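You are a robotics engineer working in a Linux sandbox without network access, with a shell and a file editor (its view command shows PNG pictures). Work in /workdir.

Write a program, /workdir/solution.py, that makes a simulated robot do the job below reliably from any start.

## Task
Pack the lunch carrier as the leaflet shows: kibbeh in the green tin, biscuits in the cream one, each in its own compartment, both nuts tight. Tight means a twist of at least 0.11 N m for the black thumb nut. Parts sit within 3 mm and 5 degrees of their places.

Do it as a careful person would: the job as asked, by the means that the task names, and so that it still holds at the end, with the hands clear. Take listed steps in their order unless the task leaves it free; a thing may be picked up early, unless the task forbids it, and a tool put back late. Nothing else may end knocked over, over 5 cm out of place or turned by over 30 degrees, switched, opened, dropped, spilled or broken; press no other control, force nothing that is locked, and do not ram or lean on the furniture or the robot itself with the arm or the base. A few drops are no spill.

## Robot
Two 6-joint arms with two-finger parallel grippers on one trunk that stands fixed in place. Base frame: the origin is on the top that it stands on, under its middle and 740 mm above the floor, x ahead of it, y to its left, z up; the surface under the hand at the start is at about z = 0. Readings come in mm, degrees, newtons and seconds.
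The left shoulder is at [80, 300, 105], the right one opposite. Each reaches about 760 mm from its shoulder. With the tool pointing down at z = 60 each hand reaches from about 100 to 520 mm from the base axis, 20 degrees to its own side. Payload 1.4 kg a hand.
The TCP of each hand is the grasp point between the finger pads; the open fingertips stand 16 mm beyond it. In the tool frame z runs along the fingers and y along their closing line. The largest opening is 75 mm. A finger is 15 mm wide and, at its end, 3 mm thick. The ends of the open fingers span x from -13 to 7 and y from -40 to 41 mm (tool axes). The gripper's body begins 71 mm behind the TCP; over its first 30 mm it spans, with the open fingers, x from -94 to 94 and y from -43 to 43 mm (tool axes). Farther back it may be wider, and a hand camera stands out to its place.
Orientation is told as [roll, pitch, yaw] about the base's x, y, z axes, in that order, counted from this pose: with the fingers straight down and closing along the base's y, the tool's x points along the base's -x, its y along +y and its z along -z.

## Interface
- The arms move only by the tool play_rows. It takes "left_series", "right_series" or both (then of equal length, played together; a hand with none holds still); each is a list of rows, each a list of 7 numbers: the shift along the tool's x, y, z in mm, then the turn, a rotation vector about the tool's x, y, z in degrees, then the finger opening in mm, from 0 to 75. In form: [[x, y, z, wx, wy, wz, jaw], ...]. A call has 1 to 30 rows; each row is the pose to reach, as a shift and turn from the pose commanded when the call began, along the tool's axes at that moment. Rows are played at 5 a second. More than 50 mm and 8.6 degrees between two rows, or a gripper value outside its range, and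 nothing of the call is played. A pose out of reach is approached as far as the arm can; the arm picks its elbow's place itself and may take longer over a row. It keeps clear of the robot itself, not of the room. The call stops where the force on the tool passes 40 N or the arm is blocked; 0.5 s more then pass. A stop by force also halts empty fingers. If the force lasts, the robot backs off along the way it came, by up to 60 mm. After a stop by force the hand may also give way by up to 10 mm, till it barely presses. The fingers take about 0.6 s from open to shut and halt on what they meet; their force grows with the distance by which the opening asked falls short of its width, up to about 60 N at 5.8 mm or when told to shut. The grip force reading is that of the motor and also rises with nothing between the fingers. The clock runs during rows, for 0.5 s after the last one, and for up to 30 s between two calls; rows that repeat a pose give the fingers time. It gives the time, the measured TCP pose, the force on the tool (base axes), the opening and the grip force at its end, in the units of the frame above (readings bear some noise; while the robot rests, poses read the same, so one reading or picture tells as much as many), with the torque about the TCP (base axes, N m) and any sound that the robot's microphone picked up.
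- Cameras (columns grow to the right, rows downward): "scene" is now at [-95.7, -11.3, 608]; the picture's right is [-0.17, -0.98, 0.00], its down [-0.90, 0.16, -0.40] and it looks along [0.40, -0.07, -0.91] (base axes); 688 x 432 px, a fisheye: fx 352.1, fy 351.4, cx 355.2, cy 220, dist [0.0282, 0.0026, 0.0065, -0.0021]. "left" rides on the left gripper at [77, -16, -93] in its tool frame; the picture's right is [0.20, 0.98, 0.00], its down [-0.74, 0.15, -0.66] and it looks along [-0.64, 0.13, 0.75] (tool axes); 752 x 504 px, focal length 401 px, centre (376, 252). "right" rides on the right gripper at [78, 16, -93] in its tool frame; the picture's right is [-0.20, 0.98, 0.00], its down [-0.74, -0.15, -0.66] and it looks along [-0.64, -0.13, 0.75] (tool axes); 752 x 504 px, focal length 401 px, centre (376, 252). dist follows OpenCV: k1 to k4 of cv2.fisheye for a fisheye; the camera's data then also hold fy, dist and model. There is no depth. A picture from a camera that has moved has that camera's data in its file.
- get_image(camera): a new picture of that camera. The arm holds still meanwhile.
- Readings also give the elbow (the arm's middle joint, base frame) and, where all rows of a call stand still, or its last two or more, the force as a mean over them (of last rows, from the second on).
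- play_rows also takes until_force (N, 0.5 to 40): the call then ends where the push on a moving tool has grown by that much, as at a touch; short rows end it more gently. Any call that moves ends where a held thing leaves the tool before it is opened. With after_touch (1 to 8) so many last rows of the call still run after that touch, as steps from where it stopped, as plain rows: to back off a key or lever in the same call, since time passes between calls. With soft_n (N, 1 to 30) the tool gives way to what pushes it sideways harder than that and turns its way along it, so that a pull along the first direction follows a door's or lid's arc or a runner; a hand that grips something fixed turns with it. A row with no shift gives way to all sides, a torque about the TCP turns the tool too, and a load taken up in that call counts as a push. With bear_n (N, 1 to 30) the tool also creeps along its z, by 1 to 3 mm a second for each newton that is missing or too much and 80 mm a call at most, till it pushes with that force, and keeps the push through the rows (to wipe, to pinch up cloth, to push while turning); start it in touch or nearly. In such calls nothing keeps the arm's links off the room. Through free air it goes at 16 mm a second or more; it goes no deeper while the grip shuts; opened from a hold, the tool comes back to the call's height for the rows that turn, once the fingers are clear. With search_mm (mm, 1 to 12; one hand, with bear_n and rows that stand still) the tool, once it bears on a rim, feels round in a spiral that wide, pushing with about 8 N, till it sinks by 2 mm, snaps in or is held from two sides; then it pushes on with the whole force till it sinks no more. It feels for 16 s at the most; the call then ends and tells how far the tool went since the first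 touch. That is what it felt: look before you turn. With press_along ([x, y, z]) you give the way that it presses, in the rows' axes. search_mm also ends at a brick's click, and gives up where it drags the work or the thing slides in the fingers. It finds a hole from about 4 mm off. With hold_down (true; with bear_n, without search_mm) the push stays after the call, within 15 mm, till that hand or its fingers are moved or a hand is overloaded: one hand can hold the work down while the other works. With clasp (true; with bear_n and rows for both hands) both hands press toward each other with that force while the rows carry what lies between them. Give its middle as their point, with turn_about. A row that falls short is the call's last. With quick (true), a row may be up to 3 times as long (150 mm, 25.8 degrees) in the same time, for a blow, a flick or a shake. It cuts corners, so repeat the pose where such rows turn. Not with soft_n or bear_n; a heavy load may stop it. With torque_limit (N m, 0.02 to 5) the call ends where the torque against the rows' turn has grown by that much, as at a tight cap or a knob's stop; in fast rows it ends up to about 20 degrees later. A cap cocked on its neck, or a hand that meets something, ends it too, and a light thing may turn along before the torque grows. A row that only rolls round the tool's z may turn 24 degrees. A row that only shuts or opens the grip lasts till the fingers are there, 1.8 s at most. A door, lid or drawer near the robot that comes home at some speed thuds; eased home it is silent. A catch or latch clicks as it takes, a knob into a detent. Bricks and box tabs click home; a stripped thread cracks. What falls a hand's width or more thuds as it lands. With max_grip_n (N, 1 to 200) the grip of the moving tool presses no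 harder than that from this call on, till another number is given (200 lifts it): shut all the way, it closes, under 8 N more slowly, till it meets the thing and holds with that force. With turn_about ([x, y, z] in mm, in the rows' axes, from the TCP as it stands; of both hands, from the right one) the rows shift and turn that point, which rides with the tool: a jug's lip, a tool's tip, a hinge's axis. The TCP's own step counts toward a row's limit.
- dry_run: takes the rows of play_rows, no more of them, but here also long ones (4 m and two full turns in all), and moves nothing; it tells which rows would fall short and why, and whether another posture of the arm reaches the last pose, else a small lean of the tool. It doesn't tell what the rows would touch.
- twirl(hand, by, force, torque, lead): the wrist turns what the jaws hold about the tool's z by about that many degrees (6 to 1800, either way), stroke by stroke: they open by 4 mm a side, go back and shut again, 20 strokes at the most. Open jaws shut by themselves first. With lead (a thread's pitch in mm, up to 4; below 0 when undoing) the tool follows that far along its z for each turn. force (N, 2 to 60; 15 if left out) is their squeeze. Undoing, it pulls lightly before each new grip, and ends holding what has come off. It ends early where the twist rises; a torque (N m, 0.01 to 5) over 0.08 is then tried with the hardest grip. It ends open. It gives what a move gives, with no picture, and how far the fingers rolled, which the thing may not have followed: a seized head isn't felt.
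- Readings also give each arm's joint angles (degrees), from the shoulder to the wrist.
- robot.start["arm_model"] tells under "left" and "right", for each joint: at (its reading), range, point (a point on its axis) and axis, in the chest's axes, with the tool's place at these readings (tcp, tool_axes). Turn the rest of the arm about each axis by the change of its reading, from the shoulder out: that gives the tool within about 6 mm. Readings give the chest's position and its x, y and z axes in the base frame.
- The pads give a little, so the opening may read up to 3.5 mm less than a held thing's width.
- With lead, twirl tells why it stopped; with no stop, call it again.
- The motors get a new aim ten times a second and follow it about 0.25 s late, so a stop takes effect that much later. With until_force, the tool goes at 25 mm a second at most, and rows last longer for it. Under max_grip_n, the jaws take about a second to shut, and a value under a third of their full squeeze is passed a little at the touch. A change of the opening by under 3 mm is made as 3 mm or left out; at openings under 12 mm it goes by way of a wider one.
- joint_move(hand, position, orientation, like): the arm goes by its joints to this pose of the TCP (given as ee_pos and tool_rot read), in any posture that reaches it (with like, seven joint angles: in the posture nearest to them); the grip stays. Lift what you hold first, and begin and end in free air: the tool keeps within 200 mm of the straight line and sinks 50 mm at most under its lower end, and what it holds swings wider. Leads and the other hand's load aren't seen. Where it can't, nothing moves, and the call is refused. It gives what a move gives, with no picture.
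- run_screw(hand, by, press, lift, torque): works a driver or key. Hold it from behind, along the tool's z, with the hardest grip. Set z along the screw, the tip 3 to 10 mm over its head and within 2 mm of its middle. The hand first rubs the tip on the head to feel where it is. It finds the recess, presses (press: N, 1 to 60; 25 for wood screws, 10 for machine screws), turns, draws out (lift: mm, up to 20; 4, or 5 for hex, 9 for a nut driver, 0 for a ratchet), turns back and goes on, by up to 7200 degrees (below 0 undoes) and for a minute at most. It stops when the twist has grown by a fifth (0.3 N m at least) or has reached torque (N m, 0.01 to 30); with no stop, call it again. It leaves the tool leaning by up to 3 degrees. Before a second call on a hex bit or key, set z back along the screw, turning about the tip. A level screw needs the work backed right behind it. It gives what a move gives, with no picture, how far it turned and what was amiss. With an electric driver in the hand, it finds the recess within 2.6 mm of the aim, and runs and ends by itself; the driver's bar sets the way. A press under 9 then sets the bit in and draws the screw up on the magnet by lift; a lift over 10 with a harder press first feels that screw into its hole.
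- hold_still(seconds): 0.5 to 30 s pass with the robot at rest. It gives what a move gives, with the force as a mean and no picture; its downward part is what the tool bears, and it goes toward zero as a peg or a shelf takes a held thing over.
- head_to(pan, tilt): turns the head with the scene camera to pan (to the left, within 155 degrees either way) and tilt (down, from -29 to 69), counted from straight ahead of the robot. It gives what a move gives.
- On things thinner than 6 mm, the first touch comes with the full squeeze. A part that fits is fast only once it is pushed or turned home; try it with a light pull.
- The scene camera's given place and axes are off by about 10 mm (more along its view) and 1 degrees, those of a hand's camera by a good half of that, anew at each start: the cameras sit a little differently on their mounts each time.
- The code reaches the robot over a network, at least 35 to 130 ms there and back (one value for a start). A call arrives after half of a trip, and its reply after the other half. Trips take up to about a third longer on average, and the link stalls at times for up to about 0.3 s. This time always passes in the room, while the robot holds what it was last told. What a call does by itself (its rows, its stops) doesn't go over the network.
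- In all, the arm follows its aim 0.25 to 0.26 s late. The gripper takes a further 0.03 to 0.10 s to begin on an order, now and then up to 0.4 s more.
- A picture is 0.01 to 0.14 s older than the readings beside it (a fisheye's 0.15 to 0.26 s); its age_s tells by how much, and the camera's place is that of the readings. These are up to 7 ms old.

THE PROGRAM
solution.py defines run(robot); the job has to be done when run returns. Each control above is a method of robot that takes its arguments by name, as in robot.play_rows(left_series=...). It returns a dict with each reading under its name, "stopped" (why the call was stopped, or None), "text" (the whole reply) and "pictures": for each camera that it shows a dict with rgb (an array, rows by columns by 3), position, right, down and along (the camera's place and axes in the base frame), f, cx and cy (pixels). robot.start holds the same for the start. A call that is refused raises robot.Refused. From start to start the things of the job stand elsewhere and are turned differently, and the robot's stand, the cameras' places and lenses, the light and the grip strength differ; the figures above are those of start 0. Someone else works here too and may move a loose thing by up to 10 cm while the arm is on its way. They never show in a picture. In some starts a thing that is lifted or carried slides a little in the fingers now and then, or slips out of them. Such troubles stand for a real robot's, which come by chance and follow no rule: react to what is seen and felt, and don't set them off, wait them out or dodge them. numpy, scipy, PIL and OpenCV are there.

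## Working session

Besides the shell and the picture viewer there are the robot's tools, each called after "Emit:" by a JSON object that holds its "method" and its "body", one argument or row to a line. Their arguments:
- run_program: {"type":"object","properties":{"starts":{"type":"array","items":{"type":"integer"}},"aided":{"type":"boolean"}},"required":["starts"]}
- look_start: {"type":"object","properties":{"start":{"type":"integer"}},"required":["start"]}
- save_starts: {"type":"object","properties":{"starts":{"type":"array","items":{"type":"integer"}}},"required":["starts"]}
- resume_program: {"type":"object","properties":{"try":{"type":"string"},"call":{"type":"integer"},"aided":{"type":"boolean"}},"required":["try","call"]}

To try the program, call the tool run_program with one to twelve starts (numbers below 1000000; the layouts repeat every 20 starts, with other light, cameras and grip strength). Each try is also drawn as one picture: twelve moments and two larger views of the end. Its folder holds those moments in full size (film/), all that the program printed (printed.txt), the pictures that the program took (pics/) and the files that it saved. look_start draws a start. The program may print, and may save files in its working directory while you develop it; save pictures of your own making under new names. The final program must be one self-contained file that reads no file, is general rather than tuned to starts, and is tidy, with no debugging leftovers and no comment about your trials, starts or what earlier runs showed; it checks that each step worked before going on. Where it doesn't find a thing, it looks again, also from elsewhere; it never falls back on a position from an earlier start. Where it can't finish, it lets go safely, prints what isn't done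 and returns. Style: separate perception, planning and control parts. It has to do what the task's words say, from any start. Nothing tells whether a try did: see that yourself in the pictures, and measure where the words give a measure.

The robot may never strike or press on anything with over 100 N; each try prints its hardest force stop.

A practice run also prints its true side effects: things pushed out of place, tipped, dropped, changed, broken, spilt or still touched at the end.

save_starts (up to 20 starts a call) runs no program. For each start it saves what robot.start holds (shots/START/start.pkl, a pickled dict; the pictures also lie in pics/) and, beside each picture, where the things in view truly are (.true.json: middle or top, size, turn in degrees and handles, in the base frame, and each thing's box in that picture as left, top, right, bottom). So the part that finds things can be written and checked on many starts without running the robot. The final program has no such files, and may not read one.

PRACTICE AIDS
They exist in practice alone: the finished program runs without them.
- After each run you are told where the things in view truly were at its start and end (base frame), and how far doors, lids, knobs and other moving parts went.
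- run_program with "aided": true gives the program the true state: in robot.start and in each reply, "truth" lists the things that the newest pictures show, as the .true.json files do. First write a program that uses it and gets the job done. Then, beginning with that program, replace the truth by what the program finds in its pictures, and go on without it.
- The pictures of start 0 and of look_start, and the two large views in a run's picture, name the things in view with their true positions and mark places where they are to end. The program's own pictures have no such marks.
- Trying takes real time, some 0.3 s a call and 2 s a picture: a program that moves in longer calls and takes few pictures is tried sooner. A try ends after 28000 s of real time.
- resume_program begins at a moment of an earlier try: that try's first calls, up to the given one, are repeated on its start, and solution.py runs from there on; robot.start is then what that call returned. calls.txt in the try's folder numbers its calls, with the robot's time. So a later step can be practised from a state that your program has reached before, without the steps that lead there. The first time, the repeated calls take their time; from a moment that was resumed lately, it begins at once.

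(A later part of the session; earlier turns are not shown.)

```bash
cd /workdir; cat src/c_vision.py src/g_control.py
```

```text
# ======================================================================================
# Perception: pictures, and fitting shapes to their edges
# ======================================================================================

def tint_of(colours):
    """Logarithms of brightness, of red over green and of green over blue."""
    logs = np.log(colours + 4)
    return np.stack([logs[..., 1], logs[..., 0] - logs[..., 1], logs[..., 1] - logs[..., 2]], -1)


class Picture:
    """One camera picture, its pose, and the parts of the robot that stand in its view."""

    DIRECTIONS = 8

    def __init__(self, shot, pose=None, blockers=()):
        self.rgb = np.asarray(shot["rgb"], np.float32)
        self.focus = np.array([shot["f"], shot.get("fy", shot["f"])])
        self.centre = np.array([shot["cx"], shot["cy"]])
        self.distortion = shot["dist"] if shot.get("model") == "fisheye" else None
        self.close = self.distortion is None
        if pose is None:
            pose = pose_of(np.array([shot["right"], shot["down"], shot["along"]]).T, shot["position"])
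        self.pose = pose
        self.blockers = list(blockers)
        self.size = np.array(self.rgb.shape[1::-1])
        self.tones = cv2.GaussianBlur(np.sqrt(self.rgb * 255), (0, 0), 0.7)

    @property
    def eye(self):
        return self.pose[:3, 3]

    def yellowness(self):
        """The same picture with tones in which flutes and shadows hardly show."""
        twin = copy.copy(self)
        tints = tint_of(cv2.GaussianBlur(self.rgb, (0, 0), 0.9) + 8)
        twin.tones = tints @ np.float32([[12, 0], [-190, 0], [125, 30]])
        twin.__dict__.pop("edge_maps", None)
        return twin

    def project(self, points):
        local = (points - self.eye) @ self.pose[:3, :3]
        if self.distortion is None:
            return self.centre + self.focus * local[..., :2] / np.maximum(local[..., 2:], 1.0)
        angle = np.arctan2(length(local[..., :2]), local[..., 2])
        angle = angle * np.polyval([*self.distortion[::-1], 1.0], angle ** 2)
        return self.centre + self.focus * unit(local[..., :2]) * angle[..., None]

    def contains(self, pixels, border=3):
        return np.all((pixels > border) & (pixels < self.size - 1 - border), axis=-1)

    def shows(self, points, things=()):
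        """Which points lie in the picture and are hidden neither by the robot nor by these things."""
        shown = self.contains(self.project(points))
        for shape, pose, grow in ([(shape, pose, 1.0) for shape, pose in self.blockers]
                                  + [(thing.shape, thing.pose, -0.3) for thing in things]):
            back = inverse(pose)
            shown[shown] = ~shape.hides(apply(back, self.eye), apply(back, points[shown]), grow)
        return shown

    def sample(self, image, pixels):
        """An image's values at a two-dimensional array of pixel positions."""
        return cv2.remap(image, pixels.astype(np.float32), None, cv2.INTER_LINEAR, borderMode=cv2.BORDER_REPLICATE)

    def edge_maps(self):
        """For each direction, how clearly an edge runs across it near each pixel, less the usual."""
        across, down = (cv2.Sobel(self.tones, cv2.CV_32F, *order) / 8 for order in ((1, 0), (0, 1)))
        xx, xy, yy = (cv2.GaussianBlur(product.sum(2), (0, 0), 1.0)
                      for product in (across * across, across * down, down * down))
        maps = []
        for angle in np.arange(self.DIRECTIONS) * np.pi / self.DIRECTIONS:
            cosine, sine = float(np.cos(angle)), float(np.sin(angle))
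            energy = np.clip(xx * cosine ** 2 + 2 * xy * cosine * sine + yy * sine ** 2, 0, xx + yy)
            clarity = np.maximum(np.sqrt(energy) - 1.3 * np.sqrt(xx + yy - energy), 0) / (np.sqrt(energy) + 4)
            maps.append(cv2.GaussianBlur(clarity, (0, 0), 1.3) - 0.6 * cv2.blur(clarity, (21, 21)))
        return np.array(maps)

    def nearest_edges(self, pixels, normals, reach):
        """Offset along each normal to the likeliest edge within reach, and that edge's strength."""
        offsets = np.arange(-reach - 2, reach + 3)
        line = pixels[:, None] + offsets[:, None] * normals[:, None]
        sideways = normals[:, None, ::-1] * [1, -1]
        tones = sum(self.sample(self.tones, line + step * sideways) for step in (-1.2, 0, 1.2)) / 3
        slopes = length(tones[:, 2:] - tones[:, :-2]) / 2
        before, here, after = slopes[:, :-2], slopes[:, 1:-1], slopes[:, 2:]
        strengths = np.where((here > before) & (here >= after), here, 0)
        offsets = offsets[2:-2] + 0.5 * (before - after) / np.minimum(before - 2 * here + after, -1e-6) * (strengths > 0)
        best = np.argmax(strengths / (strengths + 8) * np.exp(-1.2 * (offsets / reach) ** 2), 1)
        return offsets[np.arange(len(best)), best], strengths[np.arange(len(best)), best]


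class Outline:
    """The edge points of some things that a picture should show."""

    def __init__(self, picture, things, others=()):
        found = []
        for number, thing in enumerate(things):
            points, stretches, outer = thing.shape.edges_seen_from(apply(inverse(thing.pose), picture.eye))
            found.append((apply(thing.pose, points), stretches @ thing.pose[:3, :3].T, outer,
                          np.full(len(points), number)))
        points, stretches, outer, owners = (np.concatenate(column) for column in zip(*found))
        shown = picture.shows(points, [*things, *others])
        self.points, self.outer, self.owners = points[shown], outer[shown], owners[shown]
        self.pixels = picture.project(self.points)
        runs = picture.project(self.points + stretches[shown]) - self.pixels
        self.normals = unit(runs)[:, ::-1] * [1, -1]
        self.weights = np.minimum(length(runs) / 8, 1) * np.where(self.outer, 1.0, 0.6)


def lever(arm):
    """How a shift and turn about a point moves something at an offset from that point."""
    matrix = np.eye(6)
    matrix[:3, 3:] = np.radians(np.cross(np.eye(3), arm).T)
    return matrix


def nudged(pose, step):
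    """A pose after a shift and a turn about its own origin, both along the base's axes."""
    return pose_of(rotation(step[3:]) @ pose[:3, :3], pose[:3, 3] + step[:3])


def nudge_between(first, second):
    return np.concatenate([second[:3, 3] - first[:3, 3], rotation_vector(second[:3, :3] @ first[:3, :3].T)])


def doubt_of(sizes, axes=np.eye(3)):
    """Covariance of a pose from the standard deviations of its shifts and turns along some axes."""
    frame = np.kron(np.eye(2), axes)
    return frame @ np.diag(np.square(sizes)) @ frame.T


def search(picture, things, doubt, others=()):
    """Moves a rigid group, within the doubt about its first member, to where the edges fit best."""
    starts = [thing.pose for thing in things]
    origin = starts[0][:3, 3]
    radius = things[0].shape.radius
    distance = length(origin - picture.eye)
    step = 2.5 * distance / picture.focus[0]
    view = np.roll(np.linalg.svd((origin - picture.eye)[None])[2], -1, 0).T
    spread = np.linalg.cholesky(view.T @ doubt[:3, :3] @ view)
    strides = [step, step, step * distance / radius] / np.diag(spread)
    grid = np.array(list(itertools.product(*[np.arange(-(2.7 // s), 2.7 // s + 1) * s for s in strides])))
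    grid = grid[length(grid) < 2.8]
    shifts = (grid @ spread.T @ view.T).astype(np.float32)
    turn_step = min(np.degrees(step / radius), 15.0)
    turn_count = min(2.5 * np.sqrt(doubt[5, 5]), 180) // turn_step
    best_score, best_poses = -np.inf, starts
    for angle in np.arange(-turn_count, turn_count + 1) * turn_step:
        for thing, start in zip(things, starts):
            thing.pose = turned_about(start, origin, [0, 0, angle])
        outline = Outline(picture, things, others)
        if outline.weights.sum() < 3:
            continue
        picks = np.searchsorted(np.cumsum(outline.weights), np.linspace(0.01, 0.99, 120) * outline.weights.sum())
        bins = np.round(np.arctan2(*outline.normals[picks].T[::-1]) * picture.DIRECTIONS / np.pi).astype(int)
        pixels = picture.project(outline.points[picks] + shifts[:, None]).round().astype(int).clip(0, picture.size - 1)
        scores = picture.edge_maps[bins % picture.DIRECTIONS, pixels[..., 1], pixels[..., 0]].mean(1)
        scores -= 0.004 * (length(grid) ** 2 + angle ** 2 / doubt[5, 5])
        if scores.max() > best_score:
            best_score = scores.max()
            best_poses = [shift(*shifts[scores.argmax()]) @ thing.pose for thing in things]
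    for thing, pose in zip(things, best_poses):
        thing.pose = pose


@dataclass
class Fit:
    """How well fitted things match a picture, and what the picture tells about their poses."""
    match: np.ndarray
    evidence: np.ndarray
    information: np.ndarray
    doubt: np.ndarray

    @property
    def overall(self):
        return float(self.match @ self.evidence / max(self.evidence.sum(), 1e-6))


def refine(picture, things, expected, doubt, others=(), reaches=(5, 4, 3, 2, 2)):
    """Adjusts the things' poses to nearby edges, weighed against the expected poses and their doubt."""
    count = len(things)
    stiffness = np.linalg.inv(doubt)
    result = Fit(np.zeros(count), np.zeros(count), np.zeros_like(doubt), doubt)
    for reach in reaches:
        outline = Outline(picture, things, others)
        if len(outline.points) < 8:
            break
        offsets, strengths = picture.nearest_edges(outline.pixels, outline.normals, reach)
        pulls = np.stack([((picture.project(outline.points + 0.1 * axis) - outline.pixels) * outline.normals).sum(1)
                          for axis in np.eye(3)], 1) / 0.1
        arms = outline.points - np.array([thing.pose[:3, 3] for thing in things])[outline.owners]
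        slopes = np.zeros((len(pulls), count, 6))
        slopes[np.arange(len(pulls)), outline.owners] = np.hstack([pulls, np.radians(np.cross(arms, pulls))])
        slopes = slopes.reshape(len(pulls), -1)
        strayed = np.concatenate([nudge_between(pose, thing.pose) for pose, thing in zip(expected, things)])
        clear = np.clip(strengths / 2.5 - 0.4, 0, 1)
        step = np.zeros(6 * count)
        for _ in range(5):
            weights = outline.weights * clear / (1 + ((offsets - slopes @ step) / (0.3 * reach)) ** 2) / 0.6 ** 2
            information = slopes.T @ (slopes * weights[:, None])
            step = np.linalg.solve(information + stiffness, slopes.T @ (weights * offsets) - stiffness @ strayed)
        for thing, part in zip(things, step.reshape(-1, 6)):
            thing.pose = nudged(thing.pose, part)
        agreed = clear * np.exp(-0.5 * ((offsets - slopes @ step) / 0.9) ** 2)
        evidence = np.bincount(outline.owners, outline.weights, count)
        match = np.bincount(outline.owners, outline.weights * agreed, count) / np.maximum(evidence, 1e-6)
        result = Fit(match, evidence, information, np.linalg.inv(information + stiffness))
    return result


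def fit(picture, things, doubt, play=None, others=()):
    """Fits a group whose first member has this doubt, and whose others each have some play on it."""
    if things[0].kind is BISCUIT:
        picture = picture.yellowness
    expected = [thing.pose for thing in things]
    search(picture, things, doubt, others)
    levers = np.vstack([lever(pose[:3, 3] - expected[0][:3, 3]) for pose in expected])
    joint = levers @ doubt @ levers.T
    for number, loose in enumerate(play or (), 1):
        joint[6 * number:6 * number + 6, 6 * number:6 * number + 6] += loose
    return refine(picture, things, expected, joint, others)


# ======================================================================================
# Control
# ======================================================================================

class Trouble(Exception):
    """A step did not go as planned."""


class Halt(Trouble):
    """The robot ended a move early."""


class Arm:
    """Moves one arm. Poses are true ones, unless they are called readings or commands."""

    ROW = np.array([30.0, 6.5])
    ROWS_PER_CALL = 26

    def __init__(self, robot, side):
        self.robot, self.side = robot, side
        self.calibration = Calibration(side)
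        self.kinematics = self.calibration.kinematics
        self.note(robot.start)
        self.command = self.reading
        self.calibration.home = self.joints
        self.jaw = 75.0
        self.hold = None

    def note(self, reply):
        roll, pitch, yaw = reply[f"{self.side}_tool_rot"]
        self.reading = pose_of(about_z(yaw) @ about_y(pitch) @ about_x(roll) @ TOOL_DOWN, reply[f"{self.side}_ee_pos"])
        self.gap = float(reply[f"{self.side}_finger_gap"])
        self.squeeze = float(reply[f"{self.side}_finger_force"])
        self.moment = float(reply[f"{self.side}_moment"][2])

    @property
    def joints(self):
        return self.kinematics.solve(self.reading)

    @property
    def pose(self):
        return self.calibration.true_pose(self.reading)

    def reading_for(self, pose):
        joints = self.calibration.joints_for(pose)
        if joints is None:
            raise Trouble(f"the {self.side} arm does not reach that far")
        return self.kinematics.forward(joints)

    def play(self, commands, jaws=None, **options):
        """Plays commanded poses, each with an opening, and raises Halt if the robot ends them early."""
        rows = list(zip(commands, jaws or itertools.repeat(self.jaw)))
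        for first in range(0, len(rows), self.ROWS_PER_CALL):
            batch = rows[first:first + self.ROWS_PER_CALL]
            series = [[*untwist(inverse(self.command) @ command).tolist(), float(jaw)] for command, jaw in batch]
            try:
                reply = self.robot.play_rows(**{f"{self.side}_series": series}, **options)
            except self.robot.Refused as refusal:
                raise Halt(str(refusal)) from refusal
            self.note(reply)
            self.command, self.jaw = batch[-1]
            reason = reply["stopped"] or next((f"{key}: {reply[key]}" for key in reply if "out of reach" in key), None)
            if reason or np.any(np.array(gap_between(self.command, self.reading)) > (15, 5)):
                self.command = self.reading
            if reason:
                raise Halt(reason)

    def travel(self, postures, jaw=None):
        """Goes through postures, easing off and in."""
        postures = [self.kinematics.solve(self.command), *postures]
        joints = np.concatenate([np.linspace(first, second, 20) for first, second in zip(postures, postures[1:])])
        poses = [self.kinematics.forward(posture) for posture in joints]
        effort = np.cumsum([0] + [np.max(gap_between(*pair) / self.ROW) + 1e-6 for pair in zip(poses, poses[1:])])
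        count = int(effort[-1]) + 3
        strides = np.minimum(np.minimum(np.arange(count), np.arange(count)[::-1]) + 1, 3)
        marks = np.cumsum(strides) / strides.sum() * effort[-1]
        rows = np.stack([np.interp(marks, effort, column) for column in joints.T], 1)
        self.play([self.kinematics.forward(row) for row in rows], [jaw] * count if jaw else None)

    def move(self, pose, step=10.0):
        """Goes a short way in a straight line, allowing for the present lag."""
        end = nudged(self.command, nudge_between(self.reading, self.reading_for(pose)))
        count = int(np.max(np.array(gap_between(self.command, end)) / (step, 4))) + 1
        self.play([blend(self.command, end, (index + 1) / count) for index in range(count)])

    def rise(self, height):
        self.move(shift(z=height) @ self.pose)

    def descend(self, goal, step=3.0):
        """Goes down the vertical through a pose, steering by the readings; tells how far above it that ended."""
        height = self.pose[2, 3] - goal[2, 3]
        marks = [self.reading_for(shift(z=above) @ goal) for above in np.linspace(height, 0, int(abs(height) / step) + 2)]
        for here, ahead in zip(marks, marks[1:]):
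            error = nudge_between(self.reading, here)
            if -error[2] > 2.4 + 0.04 * (marks[0][2, 3] - here[2, 3]):
                break
            self.play([nudged(self.command, error * [0.7, 0.7, 0, 0.7, 0.7, 0.7] + nudge_between(here, ahead))])
        return self.pose[2, 3] - goal[2, 3]

    @property
    def lag(self):
        """How far the command lies beyond the reading."""
        return nudge_between(self.reading, self.command)

    def sweep(self, poses, lag, **options):
        """Goes through poses, allowing for a lag that changes from the present one to this."""
        shares = np.minimum(np.arange(1, len(poses) + 1) / 4, 1)
        self.play([nudged(self.reading_for(pose), self.lag + share * (lag - self.lag)) for pose, share in zip(poses, shares)],
                  **options)

    def open(self, jaw, **options):
        self.play([self.command], [jaw], **options)

    def grip(self, handling):
        """Shuts the fingers, on brittle things a little more at each try till they just press; False if they miss."""
        if handling.brittle:
            for jaw in np.arange(34.5, handling.gaps[0], -0.5):
                self.open(38.5, max_grip_n=handling.force)
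                self.open(jaw)
                if self.squeeze > 1.4:
                    return True
            return False
        self.open(0, max_grip_n=handling.force)
        return self.feels(handling)

    def feels(self, handling):
        """Whether the fingers read as they do on such a thing."""
        return handling.gaps[0] <= self.gap <= handling.gaps[1]

    def shot(self):
        self.note(self.robot.hold_still(seconds=0.5))
        return Shot(self.robot.get_image(camera=self.side)["pictures"][self.side], self.reading, self.gap)

    def look(self):
        return self.calibration.picture(self.shot())


class Crew:
    """Both arms: one works, along clear routes, while the other is parked."""

    def __init__(self, robot, scene):
        self.arms = {side: Arm(robot, side) for side in SIDES}
        self.scene = scene
        self.planner = Planner(scene, {side: arm.calibration for side, arm in self.arms.items()})

    @property
    def joints(self):
        return {side: arm.joints for side, arm in self.arms.items()}

    @contextlib.contextmanager
    def attempt(self, arm, pose=None):
        """Tells the planner if a step toward this pose fails, or else where, so that it tries another way next."""
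        try:
            yield
        except Trouble:
            self.planner.setbacks[arm.side].append(arm.pose if pose is None else pose)
            raise

    def lead(self, arm, joints, jaw=None):
        load = None if arm.hold is None else (self.scene.held.shape, arm.hold)
        route = self.planner.room(arm.side).route(arm.joints, joints, round(max(jaw or 0, arm.gap)), load)
        if route is None:
            raise Trouble(f"the {arm.side} arm has no clear way")
        arm.travel(route[1:], jaw)

    def park(self, *sides):
        for side in sides or SIDES:
            if np.abs(self.arms[side].joints - PARKED).max() > 3:
                self.lead(self.arms[side], PARKED)

    def go(self, arm, joints, jaw=None):
        self.park(*[side for side in SIDES if side != arm.side])
        self.lead(arm, joints, jaw)

    def reach(self, arm, pose, jaw=None):
        joints = arm.calibration.joints_for(pose)
        if arm.kinematics.margin(joints) < -1:
            raise Trouble(f"the {arm.side} arm does not reach that far")
        self.go(arm, joints, jaw)
```

```bash
cd /workdir; cat src/f_planning.py
```

```text
# ======================================================================================
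# Planning
# ======================================================================================

@dataclass
class Handling:
    """How the fingers take a kind of thing.

    holds are the places for the pads, as x, y and the tool's yaw in the thing's axes; tip_height is that
    of the fingertips above its underside; gaps are the least and the most that the fingers read on it;
    force limits their squeeze, and on brittle things they feel their way; food is let go a little above
    its seat, by drop; blindness is the cost of seating a part with only one post in view.
    """
    holds: tuple
    tip_height: float
    leans: tuple
    gaps: tuple
    opening: int
    release: int
    force: float = 200.0
    brittle: bool = False
    drop: float = 0.0
    blindness: float = 0.0


ON_AXIS = ((0, 0, 0),)
TIN_HANDLING = Handling(((0, -20, 90), (-20, 0, 0)), 6.5, (-12, 0, 12, 24, 34), (0.8, 5), 20, 16, blindness=2.0)
HANDLING = {GREEN_TIN: TIN_HANDLING, CREAM_TIN: TIN_HANDLING,
            KIBBEH: Handling(ON_AXIS, 7, (-20, 0, 12, 24, 34), (28, 36), 46, 40, force=4, drop=2),
            BISCUIT: Handling(ON_AXIS, 4.5, (-20, 0, 12, 24, 34), (30.4, 36), 46, 39, brittle=True, drop=3.5),
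            LID: Handling(ON_AXIS, 13, (0, 12, 24, 34), (17, 25), 44, 34, blindness=0.7),
            HANDLE: Handling(ON_AXIS, 34, (0, 12, 24, 34, 44), (12, 18), 38, 30),
            NUT: Handling(ON_AXIS, 6, (-30, -15, 0, 15, 25, 35), (22, 28), 42, 36)}
TIPPING_LEANS = (-38, -30, -15, 0, 15, 30, 38)
PARKED = np.array([-35.0, -30, 75, 80, 90, 0])
HOVER = 9.0
STROKE_STEP = 8.0
DEAD_END = 1000.0


def grasp_at(point, yaw, lean, depth=5.0):
    """The tool's pose with a point between the pads, this far beyond the TCP."""
    turn = tool_turn(yaw, lean)
    return pose_of(turn, point - depth * turn[:, 2])


@functools.lru_cache(maxsize=None)
def standing_grasps(kind):
    """The tool's poses on a thing that stands, in the thing's axes."""
    handling = HANDLING[kind]
    poses = [grasp_at(np.array([x, y, 0.0]), yaw, lean) for x, y, yaw in handling.holds for lean in handling.leans]
    return [shift(z=handling.tip_height - finger_shape(0).lowest(pose)) @ pose for pose in poses]


def lying_grasps(thing):
    """The tool's poses, in the thing's axes, that let it be tipped upright about the fingers' closing line."""
    yaws = bearing(thing.pose[:3, 2]) + np.arange(0, 360, 30 if tilt_of(thing.pose) > 150 else 180)
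    waist = apply(thing.pose, [0, 0, 13.3])
    poses = [grasp_at(waist, yaw, lean, 9.0) for yaw in yaws for lean in TIPPING_LEANS]
    return [inverse(thing.pose) @ shift(z=max(thing.bottom + 3 - finger_shape(0).lowest(pose), 0)) @ pose
            for pose in poses]


def way_to(thing, grasp):
    """The tool's poses for taking a thing: where it looks at it, where it hovers and where it grips."""
    gripping = thing.pose @ grasp
    hovering = shift(z=thing.top + 8 - finger_shape(0).lowest(gripping)) @ gripping
    return [hovering @ shift(z=-35), hovering, gripping]


def way_into(frame, seat, goal, hold):
    """The tool's poses for seating a part: where it arrives, where it hovers and where it lets go."""
    rise = seat.entry + HOVER - seat.pose[2, 3]
    return [frame.pose @ shift(z=height) @ goal @ inverse(hold) for height in (rise + 7, rise, HANDLING[seat.kind].drop)]


def segment_distance(points, start, end):
    shares = np.clip((points - start) @ (end - start) / length(end - start) ** 2, 0, 1)
    return length(points - start - shares[:, None] * (end - start))


class Room:
    """Judges the poses of one arm by its joints' limits and by what stands in the way.

    BULGES are spheres round the left hand, as middle and radius, that the robot keeps off its upper arms and stands.
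    """

    BULGES = np.array([(-54, 0, -75, 115), (-3, 52, -62, 63), (-3, -52, -62, 63), (2, 40, -5, 57), (2, -40, -5, 57),
                       (81, -20, -128, 66)], float)
    LIFTED = np.array([0.0, -12, 85, 80, 90, 0])
    LIFTS = (0.0, 0.1, 0.22, 0.4, 0.65, 1.0)

    def __init__(self, calibration, obstacles, setbacks):
        self.calibration = calibration
        self.kinematics = calibration.kinematics
        self.obstacles = obstacles
        self.setbacks = setbacks
        self.links = [np.array([(60, y - 69, 41), (60, y + 69, 41)]) for y in (300, -300)]
        self.links.append(self.kinematics.joint_places(PARKED)[:2] * [1, -1, 1])

    def strain(self, poses):
        """A cost that grows toward the joints' limits, with the tool's lean and where the same has failed before."""
        margin = np.inf
        for pose in poses:
            margin = min(margin, self.kinematics.margin(self.calibration.joints_for(pose)))
            if margin < 2:
                return np.inf
        failures = sum(np.all(np.array(gap_between(pose, poses[-1])) < (20, 14)) for pose in self.setbacks)
        return 12 / margin + ((180 - tilt_of(poses[-1])) / 30) ** 2 + 2 * failures

    def clearance(self, joints, gap, load=None):
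        """How far the hand, and its load as shape and pose in the hand, keep from everything."""
        pose = self.calibration.pose_at(joints)
        points = self.obstacles[np.all(np.abs(self.obstacles[:, :2] - pose[:2, 3]) < 230, 1)]
        shoulder, elbow = self.kinematics.joint_places(joints)[:2]
        distances = [HAND.clearance(pose, points), HAND.lowest(pose), finger_shape(gap).clearance(pose, points) + 6]
        middles = apply(self.kinematics.forward(joints), self.BULGES[:, :3] * [1, self.kinematics.sign, 1])
        distances += [np.min(segment_distance(middles, *link) - self.BULGES[:, 3]) + 3 for link in [(shoulder, elbow), *self.links]]
        if load:
            distances.append(load[0].clearance(pose @ load[1], points))
        return min(distances)

    def crowding(self, poses, gap, least=7.0):
        """A cost that grows as the hand comes near to things."""
        nearest = least + 18
        for pose in poses[::-1]:
            nearest = min(nearest, self.clearance(self.calibration.joints_for(pose), gap))
            if nearest < least:
                return np.inf
        return 12 / (nearest - least + 4) - 12 / 22

    def cheapest(self, options, gap):
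        """The least cost, and its label, among options that each hold an extra cost, poses and a label."""
        best = (np.inf, None)
        for cost, poses, label in sorted(((extra + self.strain(poses), poses, label) for extra, poses, label in options),
                                         key=lambda option: option[0]):
            if cost >= best[0]:
                break
            best = min(best, (cost + self.crowding(poses, gap), label), key=lambda pair: pair[0])
        return best

    def exits(self, joints):
        """Ways out of a posture, each with its cost: straight up if need be, then toward the lifted posture."""
        pose = self.calibration.pose_at(joints)
        for height in (0, 20, 45):
            raised = self.calibration.joints_for(shift(z=height) @ pose) if height else joints
            if height == 0 or self.kinematics.margin(raised) > 0:
                for share in self.LIFTS:
                    yield share + height / 100, [joints, raised, raised + share * (self.LIFTED - raised) * [0, 1, 1, 1, 1, 0]]

    def route(self, start, goal, gap, load=None, berth=20.0):
        """Postures that lead from one to another, lifted no more than is needed to keep clear; or None."""
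        floor = 45.0 if load else 68.0

        def state(joints):
            pose = self.calibration.pose_at(joints)
            lowest = min([finger_shape(gap).lowest(pose)] + ([load[0].lowest(pose @ load[1])] if load else []))
            return pose[:3, 3], np.array([self.clearance(joints, gap, load), lowest])

        ends = [(place, np.minimum(spare - 30 / berth, (berth / 3, floor))) for place, spare in (state(start), state(goal))]

        @functools.lru_cache(maxsize=None)
        def clear(first, second):
            first, second = np.array(first), np.array(second)
            for share in np.linspace(0, 1, 2 + int(np.abs((second - first) * [1, 1, 1, 0.6, 0.5, 0.35]).max() / 2)):
                place, spare = state(first + share * (second - first))
                needed = np.min([(berth, floor)] + [least + (berth / 100, 0.2) * length((place - end)[None, :2])
                                                    for end, least in ends], 0)
                if np.any(spare < needed):
                    return False
            return True

        for (_, leaving), (_, arriving) in sorted(itertools.product(self.exits(start), self.exits(goal)),
                                                  key=lambda pair: pair[0][0] + pair[1][0] + max(pair[0][0], pair[1][0])):
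            postures = leaving + arriving[::-1]
            if all(clear(tuple(postures[leg]), tuple(postures[leg + 1])) for leg in (0, 4, 1, 3, 2)):
                return postures
        return self.route(start, goal, gap, load, berth / 2) if berth > 10 else None

    def viewpoints(self, point, distances, floor):
        """Postures, with the fingertips above a height, from which the hand camera sees a point."""
        found = []
        azimuth = bearing(point - self.kinematics.base)
        for turn, lean, distance in itertools.product((0, -35, 35, -70, 70, -100, 100), (10, -10, -25, 25, 40), distances):
            pose = pose_of(tool_turn(azimuth + turn, lean))
            camera = pose @ self.calibration.mount
            pose = shift(*(point - apply(camera, distance * unit(np.array([0, -0.17, 1]))))) @ pose
            joints = self.calibration.joints_for(pose)
            if (self.kinematics.margin(joints) > 5 and finger_shape(75).lowest(pose) > floor
                    and self.clearance(joints, 75) >= 30):
                found.append(joints)
        return found


@dataclass
class Pick:
    cost: float
    side: str
    thing: Thing
    grasp: np.ndarray


@dataclass
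class Threading:
    """The arm that turns a nut, its grasp, and the nut's yaws through one stroke."""
    cost: float
    side: str
    grasp: np.ndarray
    yaws: np.ndarray


class Planner:
    """Chooses arms, grasps and places from what is known of the scene."""

    def __init__(self, scene, calibrations):
        self.scene = scene
        self.calibrations = calibrations
        self.setbacks = {side: [] for side in SIDES}

    def room(self, side, without=None):
        return Room(self.calibrations[side], self.scene.obstacles(without), self.setbacks[side])

    def tour(self, side, start):
        """Postures, as unlike as may be, from which a hand camera sees the frame and the nearest large things."""
        room = self.room(side)
        others = sorted((thing for thing in self.scene.loose if not thing.kind.small),
                        key=lambda thing: length(thing.middle - room.kinematics.base))
        chosen = []
        for thing, count in zip([self.scene.carrier.frame, *others], (4, 2, 2)):
            views = room.viewpoints(thing.middle, (230, 290), 95)
            for _ in range(min(count, len(views))):
                chosen.append(max(views, key=lambda view: min((length((view - other) * [1, 2, 1, 1, 1, 0.6])
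                                                               for other in chosen), default=0)))
        ordered = [start]
        while chosen:
            ordered.append(chosen.pop(int(np.argmin([np.abs(view - ordered[-1]).max() for view in chosen]))))
        return ordered[1:]

    def viewpoint(self, point, distances, joints):
        """The arm and the posture with which a point is seen best, or None."""
        found = [(self.room(side).strain([self.calibrations[side].pose_at(view)]) + np.abs(view - joints[side]).max() / 200,
                  side, view) for side in SIDES for view in self.room(side).viewpoints(point, distances, 70)[:12]]
        return min(found, key=lambda option: option[0])[1:] if found else None

    def picks(self, thing, without=None, joints=None):
        """For each arm and way of holding, the best pick of a thing; joints are the arms' present ones."""
        found = {}
        gap = HANDLING[thing.kind].opening
        grasps = standing_grasps(thing.kind) if thing.standing else lying_grasps(thing)
        turns = [upright((0, 0, 0), turn) for turn in (thing.kind.turns if thing.standing else (0,))]
        for side in SIDES:
            room = self.room(side, without or thing)
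            for number, grasp in enumerate(grasps):
                options = [(self.detour(side, joints, way[1]), way, turn @ grasp)
                           for turn in turns for way in [way_to(thing, turn @ grasp)]
                           if finger_shape(gap).lowest(way[-1]) > thing.bottom + 2]
                cost, chosen = room.cheapest(options, gap)
                if chosen is not None:
                    found[side, number] = Pick(cost, side, thing, chosen)
        return found

    def detour(self, side, joints, pose):
        goal = self.calibrations[side].joints_for(pose) if joints else None
        return 0.0 if goal is None else min(np.abs(goal - joints[side]).max() / 100, 0.5)

    def seating(self, side, kind, hold):
        """The cost of seating a part that is held so, with the seat and the part's pose in the frame's axes."""
        carrier = self.scene.carrier
        options = []
        for seat, turn in itertools.product(carrier.free_seats(kind), kind.turns):
            goal = seat.pose @ upright((0, 0, 0), turn)
            way = way_into(carrier.frame, seat, goal, hold)
            across = abs(wrap(yaw_of(goal @ inverse(hold)), 180)) > 45
            if tilt_of(way[-1]) > 130:
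                options.append((0.0 if across else HANDLING[kind].blindness, way, (seat, goal)))
        return self.room(side).cheapest(options, HANDLING[kind].release)

    def seatings(self, kind):
        return {(side, number): self.seating(side, kind, inverse(grasp))[0]
                for side in SIDES for number, grasp in enumerate(standing_grasps(kind))}

    def direct_picks(self, thing, seatings, without=None, joints=None):
        """The picks of a standing thing from which it can be seated, with the cost of both."""
        return [Pick(pick.cost + seatings[key], pick.side, thing, pick.grasp)
                for key, pick in self.picks(thing, without, joints).items() if seatings[key] < np.inf]

    def next_pick(self, things, joints):
        """The best pick among things of one kind: one that leads to a seat, else one that leads nearer to it."""
        seatings = self.seatings(things[0].kind)
        picks = [pick for thing in things if thing.standing for pick in self.direct_picks(thing, seatings, None, joints)]
        if picks:
            return min(picks, key=lambda pick: pick.cost)
        picks = [pick for thing in things for pick in self.picks(thing, None, joints).values()]
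        for pick in sorted(picks, key=lambda pick: pick.cost + self.least_tilt(pick) / 10):
            if self.stopover(pick.side, pick.thing, inverse(pick.grasp), seatings)[0] < DEAD_END:
                return pick
        return None

    @staticmethod
    def least_tilt(pick):
        """How nearly upright a thing can be set down from a pick."""
        return 0.0 if pick.thing.standing else min(tilt_of(pose_of(tool_turn(0, lean)) @ inverse(pick.grasp))
                                                   for lean in TIPPING_LEANS)

    def stopover(self, side, thing, hold, seatings=None):
        """The cost and the pose of setting a held thing down on the table, so that it can be seated or righted from there."""
        kind = thing.kind
        seatings = seatings or self.seatings(kind)
        room = self.room(side, thing)
        reach = length(kind.shape.corners[:, :2]).max()
        found = []
        for spot in self.scene.free_spots(reach + 12 if kind.small else reach - 15, thing):
            options = {}
            for pose in self.poses_on(spot, thing, hold):
                tilt = tilt_of(pose)
                rest = 0 if tilt < 24 else 90 if abs(tilt - 90) < 22 else None
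                if rest is not None and kind.shape.clearance(pose, room.obstacles) > 10:
                    yaw = bearing(pose[:3, 2]) if rest else 0.0 if kind.round else yaw_of(pose)
                    way = [shift(z=45) @ pose @ inverse(hold), pose @ inverse(hold)]
                    options.setdefault((rest, round(yaw)), []).append((abs(tilt - rest) / 20 + rest / 20, way, pose))
            for (rest, yaw), ways in options.items():
                cost, pose = room.cheapest(ways, HANDLING[kind].opening)
                if pose is not None:
                    found.append((cost + length(spot[:2] - self.scene.carrier.frame.middle[:2]) / 100, pose,
                                  resting(kind, spot, rest, yaw, spot[2])))
        best, chosen = np.inf, None
        for cost, pose, rested in sorted(found, key=lambda option: option[0]):
            if cost + 3 > best:
                break
            onward = (self.direct_picks(rested, seatings, thing) if rested.standing else
                      [pick for pick in self.picks(rested, thing).values() if self.least_tilt(pick) < 24])
            cost += min([pick.cost for pick in onward], default=DEAD_END)
            if cost < best:
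                best, chosen = cost, pose
        return best, chosen

    @staticmethod
    def poses_on(spot, thing, hold):
        """The poses that a held thing can be given just above a spot: upright, or as the tool's lean allows."""
        yaws = range(0, 360, 30)
        turns = [about_z(yaw) for yaw in yaws]
        if len(thing.kind.tilts) > 1 and not thing.standing:
            turns = [tool_turn(yaw, lean) @ hold[:3, :3] for yaw in yaws for lean in TIPPING_LEANS]
        for turn in turns:
            middle = turn @ thing.shape.middle
            yield pose_of(turn, spot + [-middle[0], -middle[1], 1 - thing.shape.lowest(pose_of(turn))])

    def threading(self, nut):
        """The best way to turn a nut that is on its post, or None."""
        found = []
        for side, grasp in itertools.product(SIDES, standing_grasps(NUT)):
            room = self.room(side, nut)
            yaws = bearing(nut.middle - room.kinematics.base) + np.arange(120, -121, -STROKE_STEP)
            costs = []
            for yaw in yaws:
                way = [upright([*nut.pose[:2, 3], z], yaw) @ grasp for z in (THREAD_START + 26, NUT_SEAT)]
                cost = room.strain(way)
                costs.append(cost if cost == np.inf else cost + room.crowding(way, HANDLING[NUT].release))
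            off_centre = length(apply(grasp, -Kinematics.WRIST_TO_TCP)[:2])
            for count in (16, 11, 6):
                found += [Threading(max(costs[first:first + count]) + 20 / count + off_centre / 30, side, grasp,
                                    yaws[first:first + count]) for first in range(len(yaws) - count + 1)]
        best = min(found, key=lambda threading: threading.cost)
        return best if best.cost < np.inf else None
```

```bash
cd /workdir; cat src/a_geometry.py src/e_calibration.py
```

```text
"""Packs the lunch carrier: two filled tins, lid, handle and two tight thumb nuts.

Lengths are in mm and angles in degrees. A pose is a 4x4 matrix in the robot's base frame.
A part's own frame has its origin in the middle of its underside and its x along the posts' line.
"""
import contextlib
import copy
import functools
import itertools
import types
from dataclasses import dataclass

import cv2
import numpy as np
from scipy.optimize import least_squares
from scipy.spatial import ConvexHull

# ======================================================================================
# Geometry
# ======================================================================================

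UP = np.array([0.0, 0.0, 1.0])
TOOL_DOWN = np.diag([-1.0, 1.0, -1.0])
SIDES = ("left", "right")


def rotation(vector):
    """Rotation matrix of a rotation vector."""
    return cv2.Rodrigues(np.radians(np.asarray(vector, float)))[0]


def rotation_vector(matrix):
    return np.degrees(cv2.Rodrigues(np.ascontiguousarray(matrix))[0].ravel())


def about_x(angle):
    return rotation([angle, 0, 0])


def about_y(angle):
    return rotation([0, angle, 0])


def about_z(angle):
    return rotation([0, 0, angle])


def pose_of(turn=None, place=(0, 0, 0)):
    pose = np.eye(4)
    if turn is not None:
        pose[:3, :3] = turn
    pose[:3, 3] = place
    return pose


def shift(x=0.0, y=0.0, z=0.0):
    return pose_of(place=(x, y, z))


def twist(step):
    """Pose of a shift (first three numbers) and a rotation vector (last three)."""
    return pose_of(rotation(step[3:6]), step[:3])


def untwist(pose):
    return np.concatenate([pose[:3, 3], rotation_vector(pose[:3, :3])])


def inverse(pose):
    return pose_of(pose[:3, :3].T, -pose[:3, :3].T @ pose[:3, 3])


def apply(pose, points):
    return np.asarray(points, float) @ pose[:3, :3].T + pose[:3, 3]


def length(vectors):
    return np.linalg.norm(vectors, axis=-1)


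def unit(vectors):
    return vectors / (length(vectors)[..., None] + 1e-12)


def wrap(angle, period=360.0):
    return (angle + period / 2) % period - period / 2


def bearing(vector):
    return float(np.degrees(np.arctan2(vector[1], vector[0])))


def yaw_of(pose):
    return bearing(pose[:3, 0])


def tilt_of(pose):
    return float(np.degrees(np.arccos(np.clip(pose[2, 2], -1, 1))))


def upright(place, yaw=0.0):
    return pose_of(about_z(yaw), place)


def turned_about(pose, point, vector):
    """The pose after a rotation about a point, both given in the base frame."""
    turn = rotation(vector)
    return pose_of(turn, point - turn @ point) @ pose


def gap_between(first, second):
    """Distance and angle between two poses."""
    step = untwist(inverse(first) @ second)
    return length(step[:3]), length(step[3:])


def blend(first, second, share):
    """The pose a share of the straight way from one pose to another."""
    return first @ twist(share * untwist(inverse(first) @ second))


def tool_turn(yaw, pitch=0.0, roll=0.0):
    """Tool orientation: fingers down, leaned away from the hand camera by pitch, turned by yaw."""
    return about_z(yaw) @ about_y(-pitch) @ about_x(roll) @ TOOL_DOWN


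class Kinematics:
    """One arm's chain: turntable, three joints in a plane, a sideways wrist joint and the roll."""

    UPPER_ARM, FOREARM, WRIST_LINK, ELBOW_BEND, SHOULDER_OFFSET = 264.0, 252.3, 74.0, 13.76, 20.0
    WRIST_TO_TCP = np.array([44.0, 0.0, 166.2])
    LOW = np.array([-148.0, -88.0, 24.0, -88.0, 2.0, -118.0])
    HIGH = np.array([173.0, 118.0, 175.0, 88.0, 178.0, 118.0])

    def __init__(self, side):
        self.sign = 1 if side == "left" else -1
        self.base = np.array([60.0, 300.0 * self.sign, 105.0])

    def joint_places(self, joints):
        """Shoulder, elbow, forearm's end and wrist centre."""
        slopes = np.radians(np.cumsum(joints[1:4]) - [0, self.ELBOW_BEND, 0])
        links = np.array([self.UPPER_ARM, self.FOREARM, self.WRIST_LINK])
        out = self.SHOULDER_OFFSET + np.concatenate([[0], np.cumsum(links * np.sin(slopes))])
        up = np.concatenate([[0], np.cumsum(links * np.cos(slopes))])
        azimuth = np.radians(-self.sign * joints[0])
        return self.base + np.stack([out * np.cos(azimuth), out * np.sin(azimuth), up], 1)

    def forward(self, joints):
        turn = (about_z(-self.sign * joints[0]) @ about_y(np.sum(joints[1:4]) - 180)
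                @ about_x(self.sign * (joints[4] - 90)) @ about_z(self.sign * joints[5]) @ TOOL_DOWN)
        return pose_of(turn, self.joint_places(joints)[3] + turn @ self.WRIST_TO_TCP)

    def solve(self, pose):
        """Joint angles for a tool pose, or None if it is too far; the limits are not checked."""
        wrist = pose[:3, 3] - pose[:3, :3] @ self.WRIST_TO_TCP - self.base
        azimuth = bearing(wrist)
        local = about_z(-azimuth) @ pose[:3, :3]
        sideways = np.degrees(np.arcsin(np.clip(local[1, 2], -1, 1)))
        slope = np.degrees(np.arctan2(local[0, 2], local[2, 2])) % 360
        out = np.hypot(*wrist[:2]) - self.SHOULDER_OFFSET - self.WRIST_LINK * np.sin(np.radians(slope))
        up = wrist[2] - self.WRIST_LINK * np.cos(np.radians(slope))
        cosine = ((out ** 2 + up ** 2 - self.UPPER_ARM ** 2 - self.FOREARM ** 2)
                  / (2 * self.UPPER_ARM * self.FOREARM))
        if abs(cosine) > 1:
            return None
        bend = np.arccos(cosine)
        shoulder = np.degrees(np.arctan2(out, up) - np.arctan2(self.FOREARM * np.sin(bend),
                                                               self.UPPER_ARM + self.FOREARM * cosine))
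        elbow = np.degrees(bend) + self.ELBOW_BEND
        roll = bearing(((about_y(slope - 180) @ about_x(sideways)).T @ local @ TOOL_DOWN)[:, 0])
        return np.array([-self.sign * azimuth, shoulder, elbow, slope - shoulder - elbow,
                         90 + self.sign * sideways, self.sign * roll])

    def margin(self, joints):
        """How far the nearest joint is from its limit; below zero when out of reach."""
        if joints is None:
            return -99.0
        return float(min(np.min(joints - self.LOW), np.min(self.HIGH - joints)))


def nominal_camera_mount(side):
    """Pose of a hand camera (x right, y down, z along its view) in the tool frame, as designed."""
    swing = about_z(-11.73 if side == "left" else 11.73)
    return pose_of(swing @ about_y(-41.0) @ about_z(90.0), swing @ [79.15, 0.0, -93.5])


# ======================================================================================
# Perception: finding the robot's own errors
# ======================================================================================

class FingerOutline:
    """The edges of the two fingers, in the axes of the hand camera as it was designed."""

    OUTER = [((5.72, 23.89, -52.58), (5.84, 10.03, -19.77)), ((5.63, 8.32, -16.61), (5.45, 4.27, 5.8)),
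             ((4.42, 1.7, 14.77), (4.42, 0.7, 14.77))]
    INNER = [((1.36, 0.1, 13.74), (-5.55, 0.14, 13.77)), ((-14, -0.02, 4.9), (-53.37, 2.56, -38.7))]
    radius = 60.0

    def __init__(self, side, gap):
        rows = []
        for line, end in itertools.product(self.OUTER + (self.INNER if gap > 50 else []), ENDS):
            start, stop = apply(inverse(nominal_camera_mount(side)), (np.array(line) + [0, gap / 2, 0]) * [1, end, 1])
            count = int(np.ceil(length(stop - start) / 2))
            rows += [(start + (index + 0.5) / count * (stop - start), (stop - start) / count) for index in range(count)]
        self.points, self.stretches = np.array(rows).transpose(1, 0, 2)
        self.middle = self.points.mean(0)

    def edges_seen_from(self, eye):
        return self.points - self.middle, self.stretches, np.ones(len(self.points), bool)

    def hides(self, eye, points, grow):
        return np.zeros(len(points), bool)


@dataclass
class Shot:
    """A hand camera's picture with the readings beside it."""
    data: dict
    reading: np.ndarray
    gap: float


class Calibration:
    """One arm's errors: the zeros of its joints, the place of its stand and the seat of its camera."""

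    SIZES = np.array([0.5, 0.5, 0.5, 1.5, 1.5, 3.0, 4.0, 4.0, 4.0])
    MOUNT_DOUBT = doubt_of([4, 4, 8, 0.4, 0.4, 0.4])

    def __init__(self, side):
        self.side = side
        self.kinematics = Kinematics(side)
        self.errors = np.zeros(len(self.SIZES))
        self.mount = nominal_camera_mount(side)
        self.home = None

    def pose_at(self, joints):
        """Where the tool truly is when the joints read this."""
        return shift(*self.errors[6:]) @ self.kinematics.forward(joints + self.errors[:6])

    def joints_for(self, pose):
        joints = self.kinematics.solve(shift(*-self.errors[6:]) @ pose)
        return None if joints is None else joints - self.errors[:6]

    def true_pose(self, reading):
        return self.pose_at(self.kinematics.solve(reading))

    def picture(self, shot):
        tool = self.true_pose(shot.reading)
        data = dict(shot.data, cx=shot.data["cx"] - 0.5, cy=shot.data["cy"] - 0.5)
        return Picture(data, tool @ self.mount, [(finger_shape(round(shot.gap)), tool)])

    def fit_mount(self, shots):
        """Finds the camera's seat from where it sees the fingers."""
        views = []
        for shot in shots:
            picture = self.picture(shot)
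            picture.pose, picture.blockers = np.eye(4), []
            outline = FingerOutline(self.side, shot.gap)
            views.append((picture, Thing(types.SimpleNamespace(shape=outline), shift(*outline.middle))))
        guesses = []
        for picture, fingers in views[:5]:
            arm = lever(fingers.shape.middle)
            fit(picture, [fingers], arm @ self.MOUNT_DOUBT @ arm.T)
            guesses.append(untwist(fingers.pose @ shift(*-fingers.shape.middle)))
        error = np.median(guesses, 0)
        for reach in (4, 3, 2):
            stiffness, pull = np.linalg.inv(self.MOUNT_DOUBT), np.zeros(6)
            for picture, fingers in views:
                fingers.pose = twist(error) @ shift(*fingers.shape.middle)
                arm = lever(fingers.shape.middle)
                doubt = arm @ self.MOUNT_DOUBT @ arm.T
                result = refine(picture, [fingers], [fingers.pose], doubt, reaches=(reach, reach))
                information = arm.T @ result.information @ arm * result.overall ** 2
                stiffness = stiffness + information
                pull += information @ untwist(fingers.pose @ shift(*-fingers.shape.middle))
            error = np.linalg.solve(stiffness, pull)
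        self.mount = nominal_camera_mount(self.side) @ inverse(twist(error))


class Adjustment:
    """Finds the joint errors with which all sightings of the large things agree best."""

    WOBBLE = doubt_of([0.5, 0.5, 0.5, 0.25, 0.25, 0.25])

    def __init__(self, calibrations):
        self.calibrations = calibrations
        self.sightings = []
        self.anchors = {}

    def observe(self, calibration, shot, things):
        """Fits the things that a shot shows well and solves anew; tells how many were seen."""
        picture = calibration.picture(shot)
        known = sum(sighting[0] is calibration for sighting in self.sightings)
        lean = 4 if known < 2 else 2.5
        before = len(self.sightings)
        for thing in things:
            if length(thing.middle - picture.eye) > 420 or share_in_view(picture, thing) < 0.7:
                continue
            seen = Thing(thing.kind, thing.pose)
            spread = 19 if known < 2 else 7 if thing in self.anchors else 13
            result = fit(picture, [seen], doubt_of([spread, spread, 6, lean, lean, 1 if thing.kind.round else 4]),
                         others=[other for other in things if other is not thing])
            if result.overall > 0.55 and has_its_colour(picture, seen):
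                arm = lever(seen.pose[:3, 3] - picture.eye)
                doubt = 4 * result.doubt + arm @ self.WOBBLE @ arm.T + doubt_of([0] * 5 + [90 * thing.kind.round])
                self.sightings.append((calibration, calibration.kinematics.solve(shot.reading), thing,
                                       inverse(picture.pose) @ seen.pose, np.linalg.inv(np.linalg.cholesky(doubt))))
                self.anchors.setdefault(thing, thing.pose)
        if len(self.sightings) > before:
            self.solve()
        return len(self.sightings) - before

    def solve(self):
        things = list(self.anchors)
        split = len(Calibration.SIZES) * len(self.calibrations)
        sizes = np.concatenate([Calibration.SIZES for _ in self.calibrations]
                               + [(20, 20, 0.2, 0.1, 0.1, 5) if thing.kind is FRAME else (20, 20, 6, 3, 3, 5)
                                  for thing in things])

        def residuals(values):
            for calibration, errors in zip(self.calibrations, values[:split].reshape(len(self.calibrations), -1)):
                calibration.errors = errors
            for thing, step in zip(things, values[split:].reshape(-1, 6)):
                thing.pose = nudged(self.anchors[thing], step)
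            return np.concatenate([values / sizes] + [
                (calibration.pose_at(calibration.home) - calibration.kinematics.forward(calibration.home))[:3, 3] / 2.5
                for calibration in self.calibrations] + [
                scale @ nudge_between(calibration.pose_at(joints) @ calibration.mount @ seen, thing.pose)
                for calibration, joints, thing, seen, scale in self.sightings])

        start = np.concatenate([calibration.errors for calibration in self.calibrations]
                               + [nudge_between(self.anchors[thing], thing.pose) for thing in things])
        residuals(least_squares(residuals, start, loss="soft_l1", f_scale=2.0, x_scale=sizes, max_nfev=15).x)
        for thing in things:
            thing.doubt = doubt_of([1.5, 1.5, 1.5, 0.5, 0.5, 0.5])


def head_correction(picture, things):
    """How the head camera truly sits, from where it sees things whose places are known."""
    copies = [Thing(thing.kind, thing.pose) for thing in things]
    arm = lever(copies[0].pose[:3, 3] - picture.eye)
    doubt = arm @ doubt_of([7, 7, 12, 0.8, 0.8, 0.8], picture.pose[:3, :3]) @ arm.T
    fit(picture, copies, doubt, [doubt_of([1, 1, 1, 0.3, 0.3, 0.5])] * (len(copies) - 1))
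    return inverse(picture.pose) @ things[0].pose @ inverse(copies[0].pose) @ picture.pose
```

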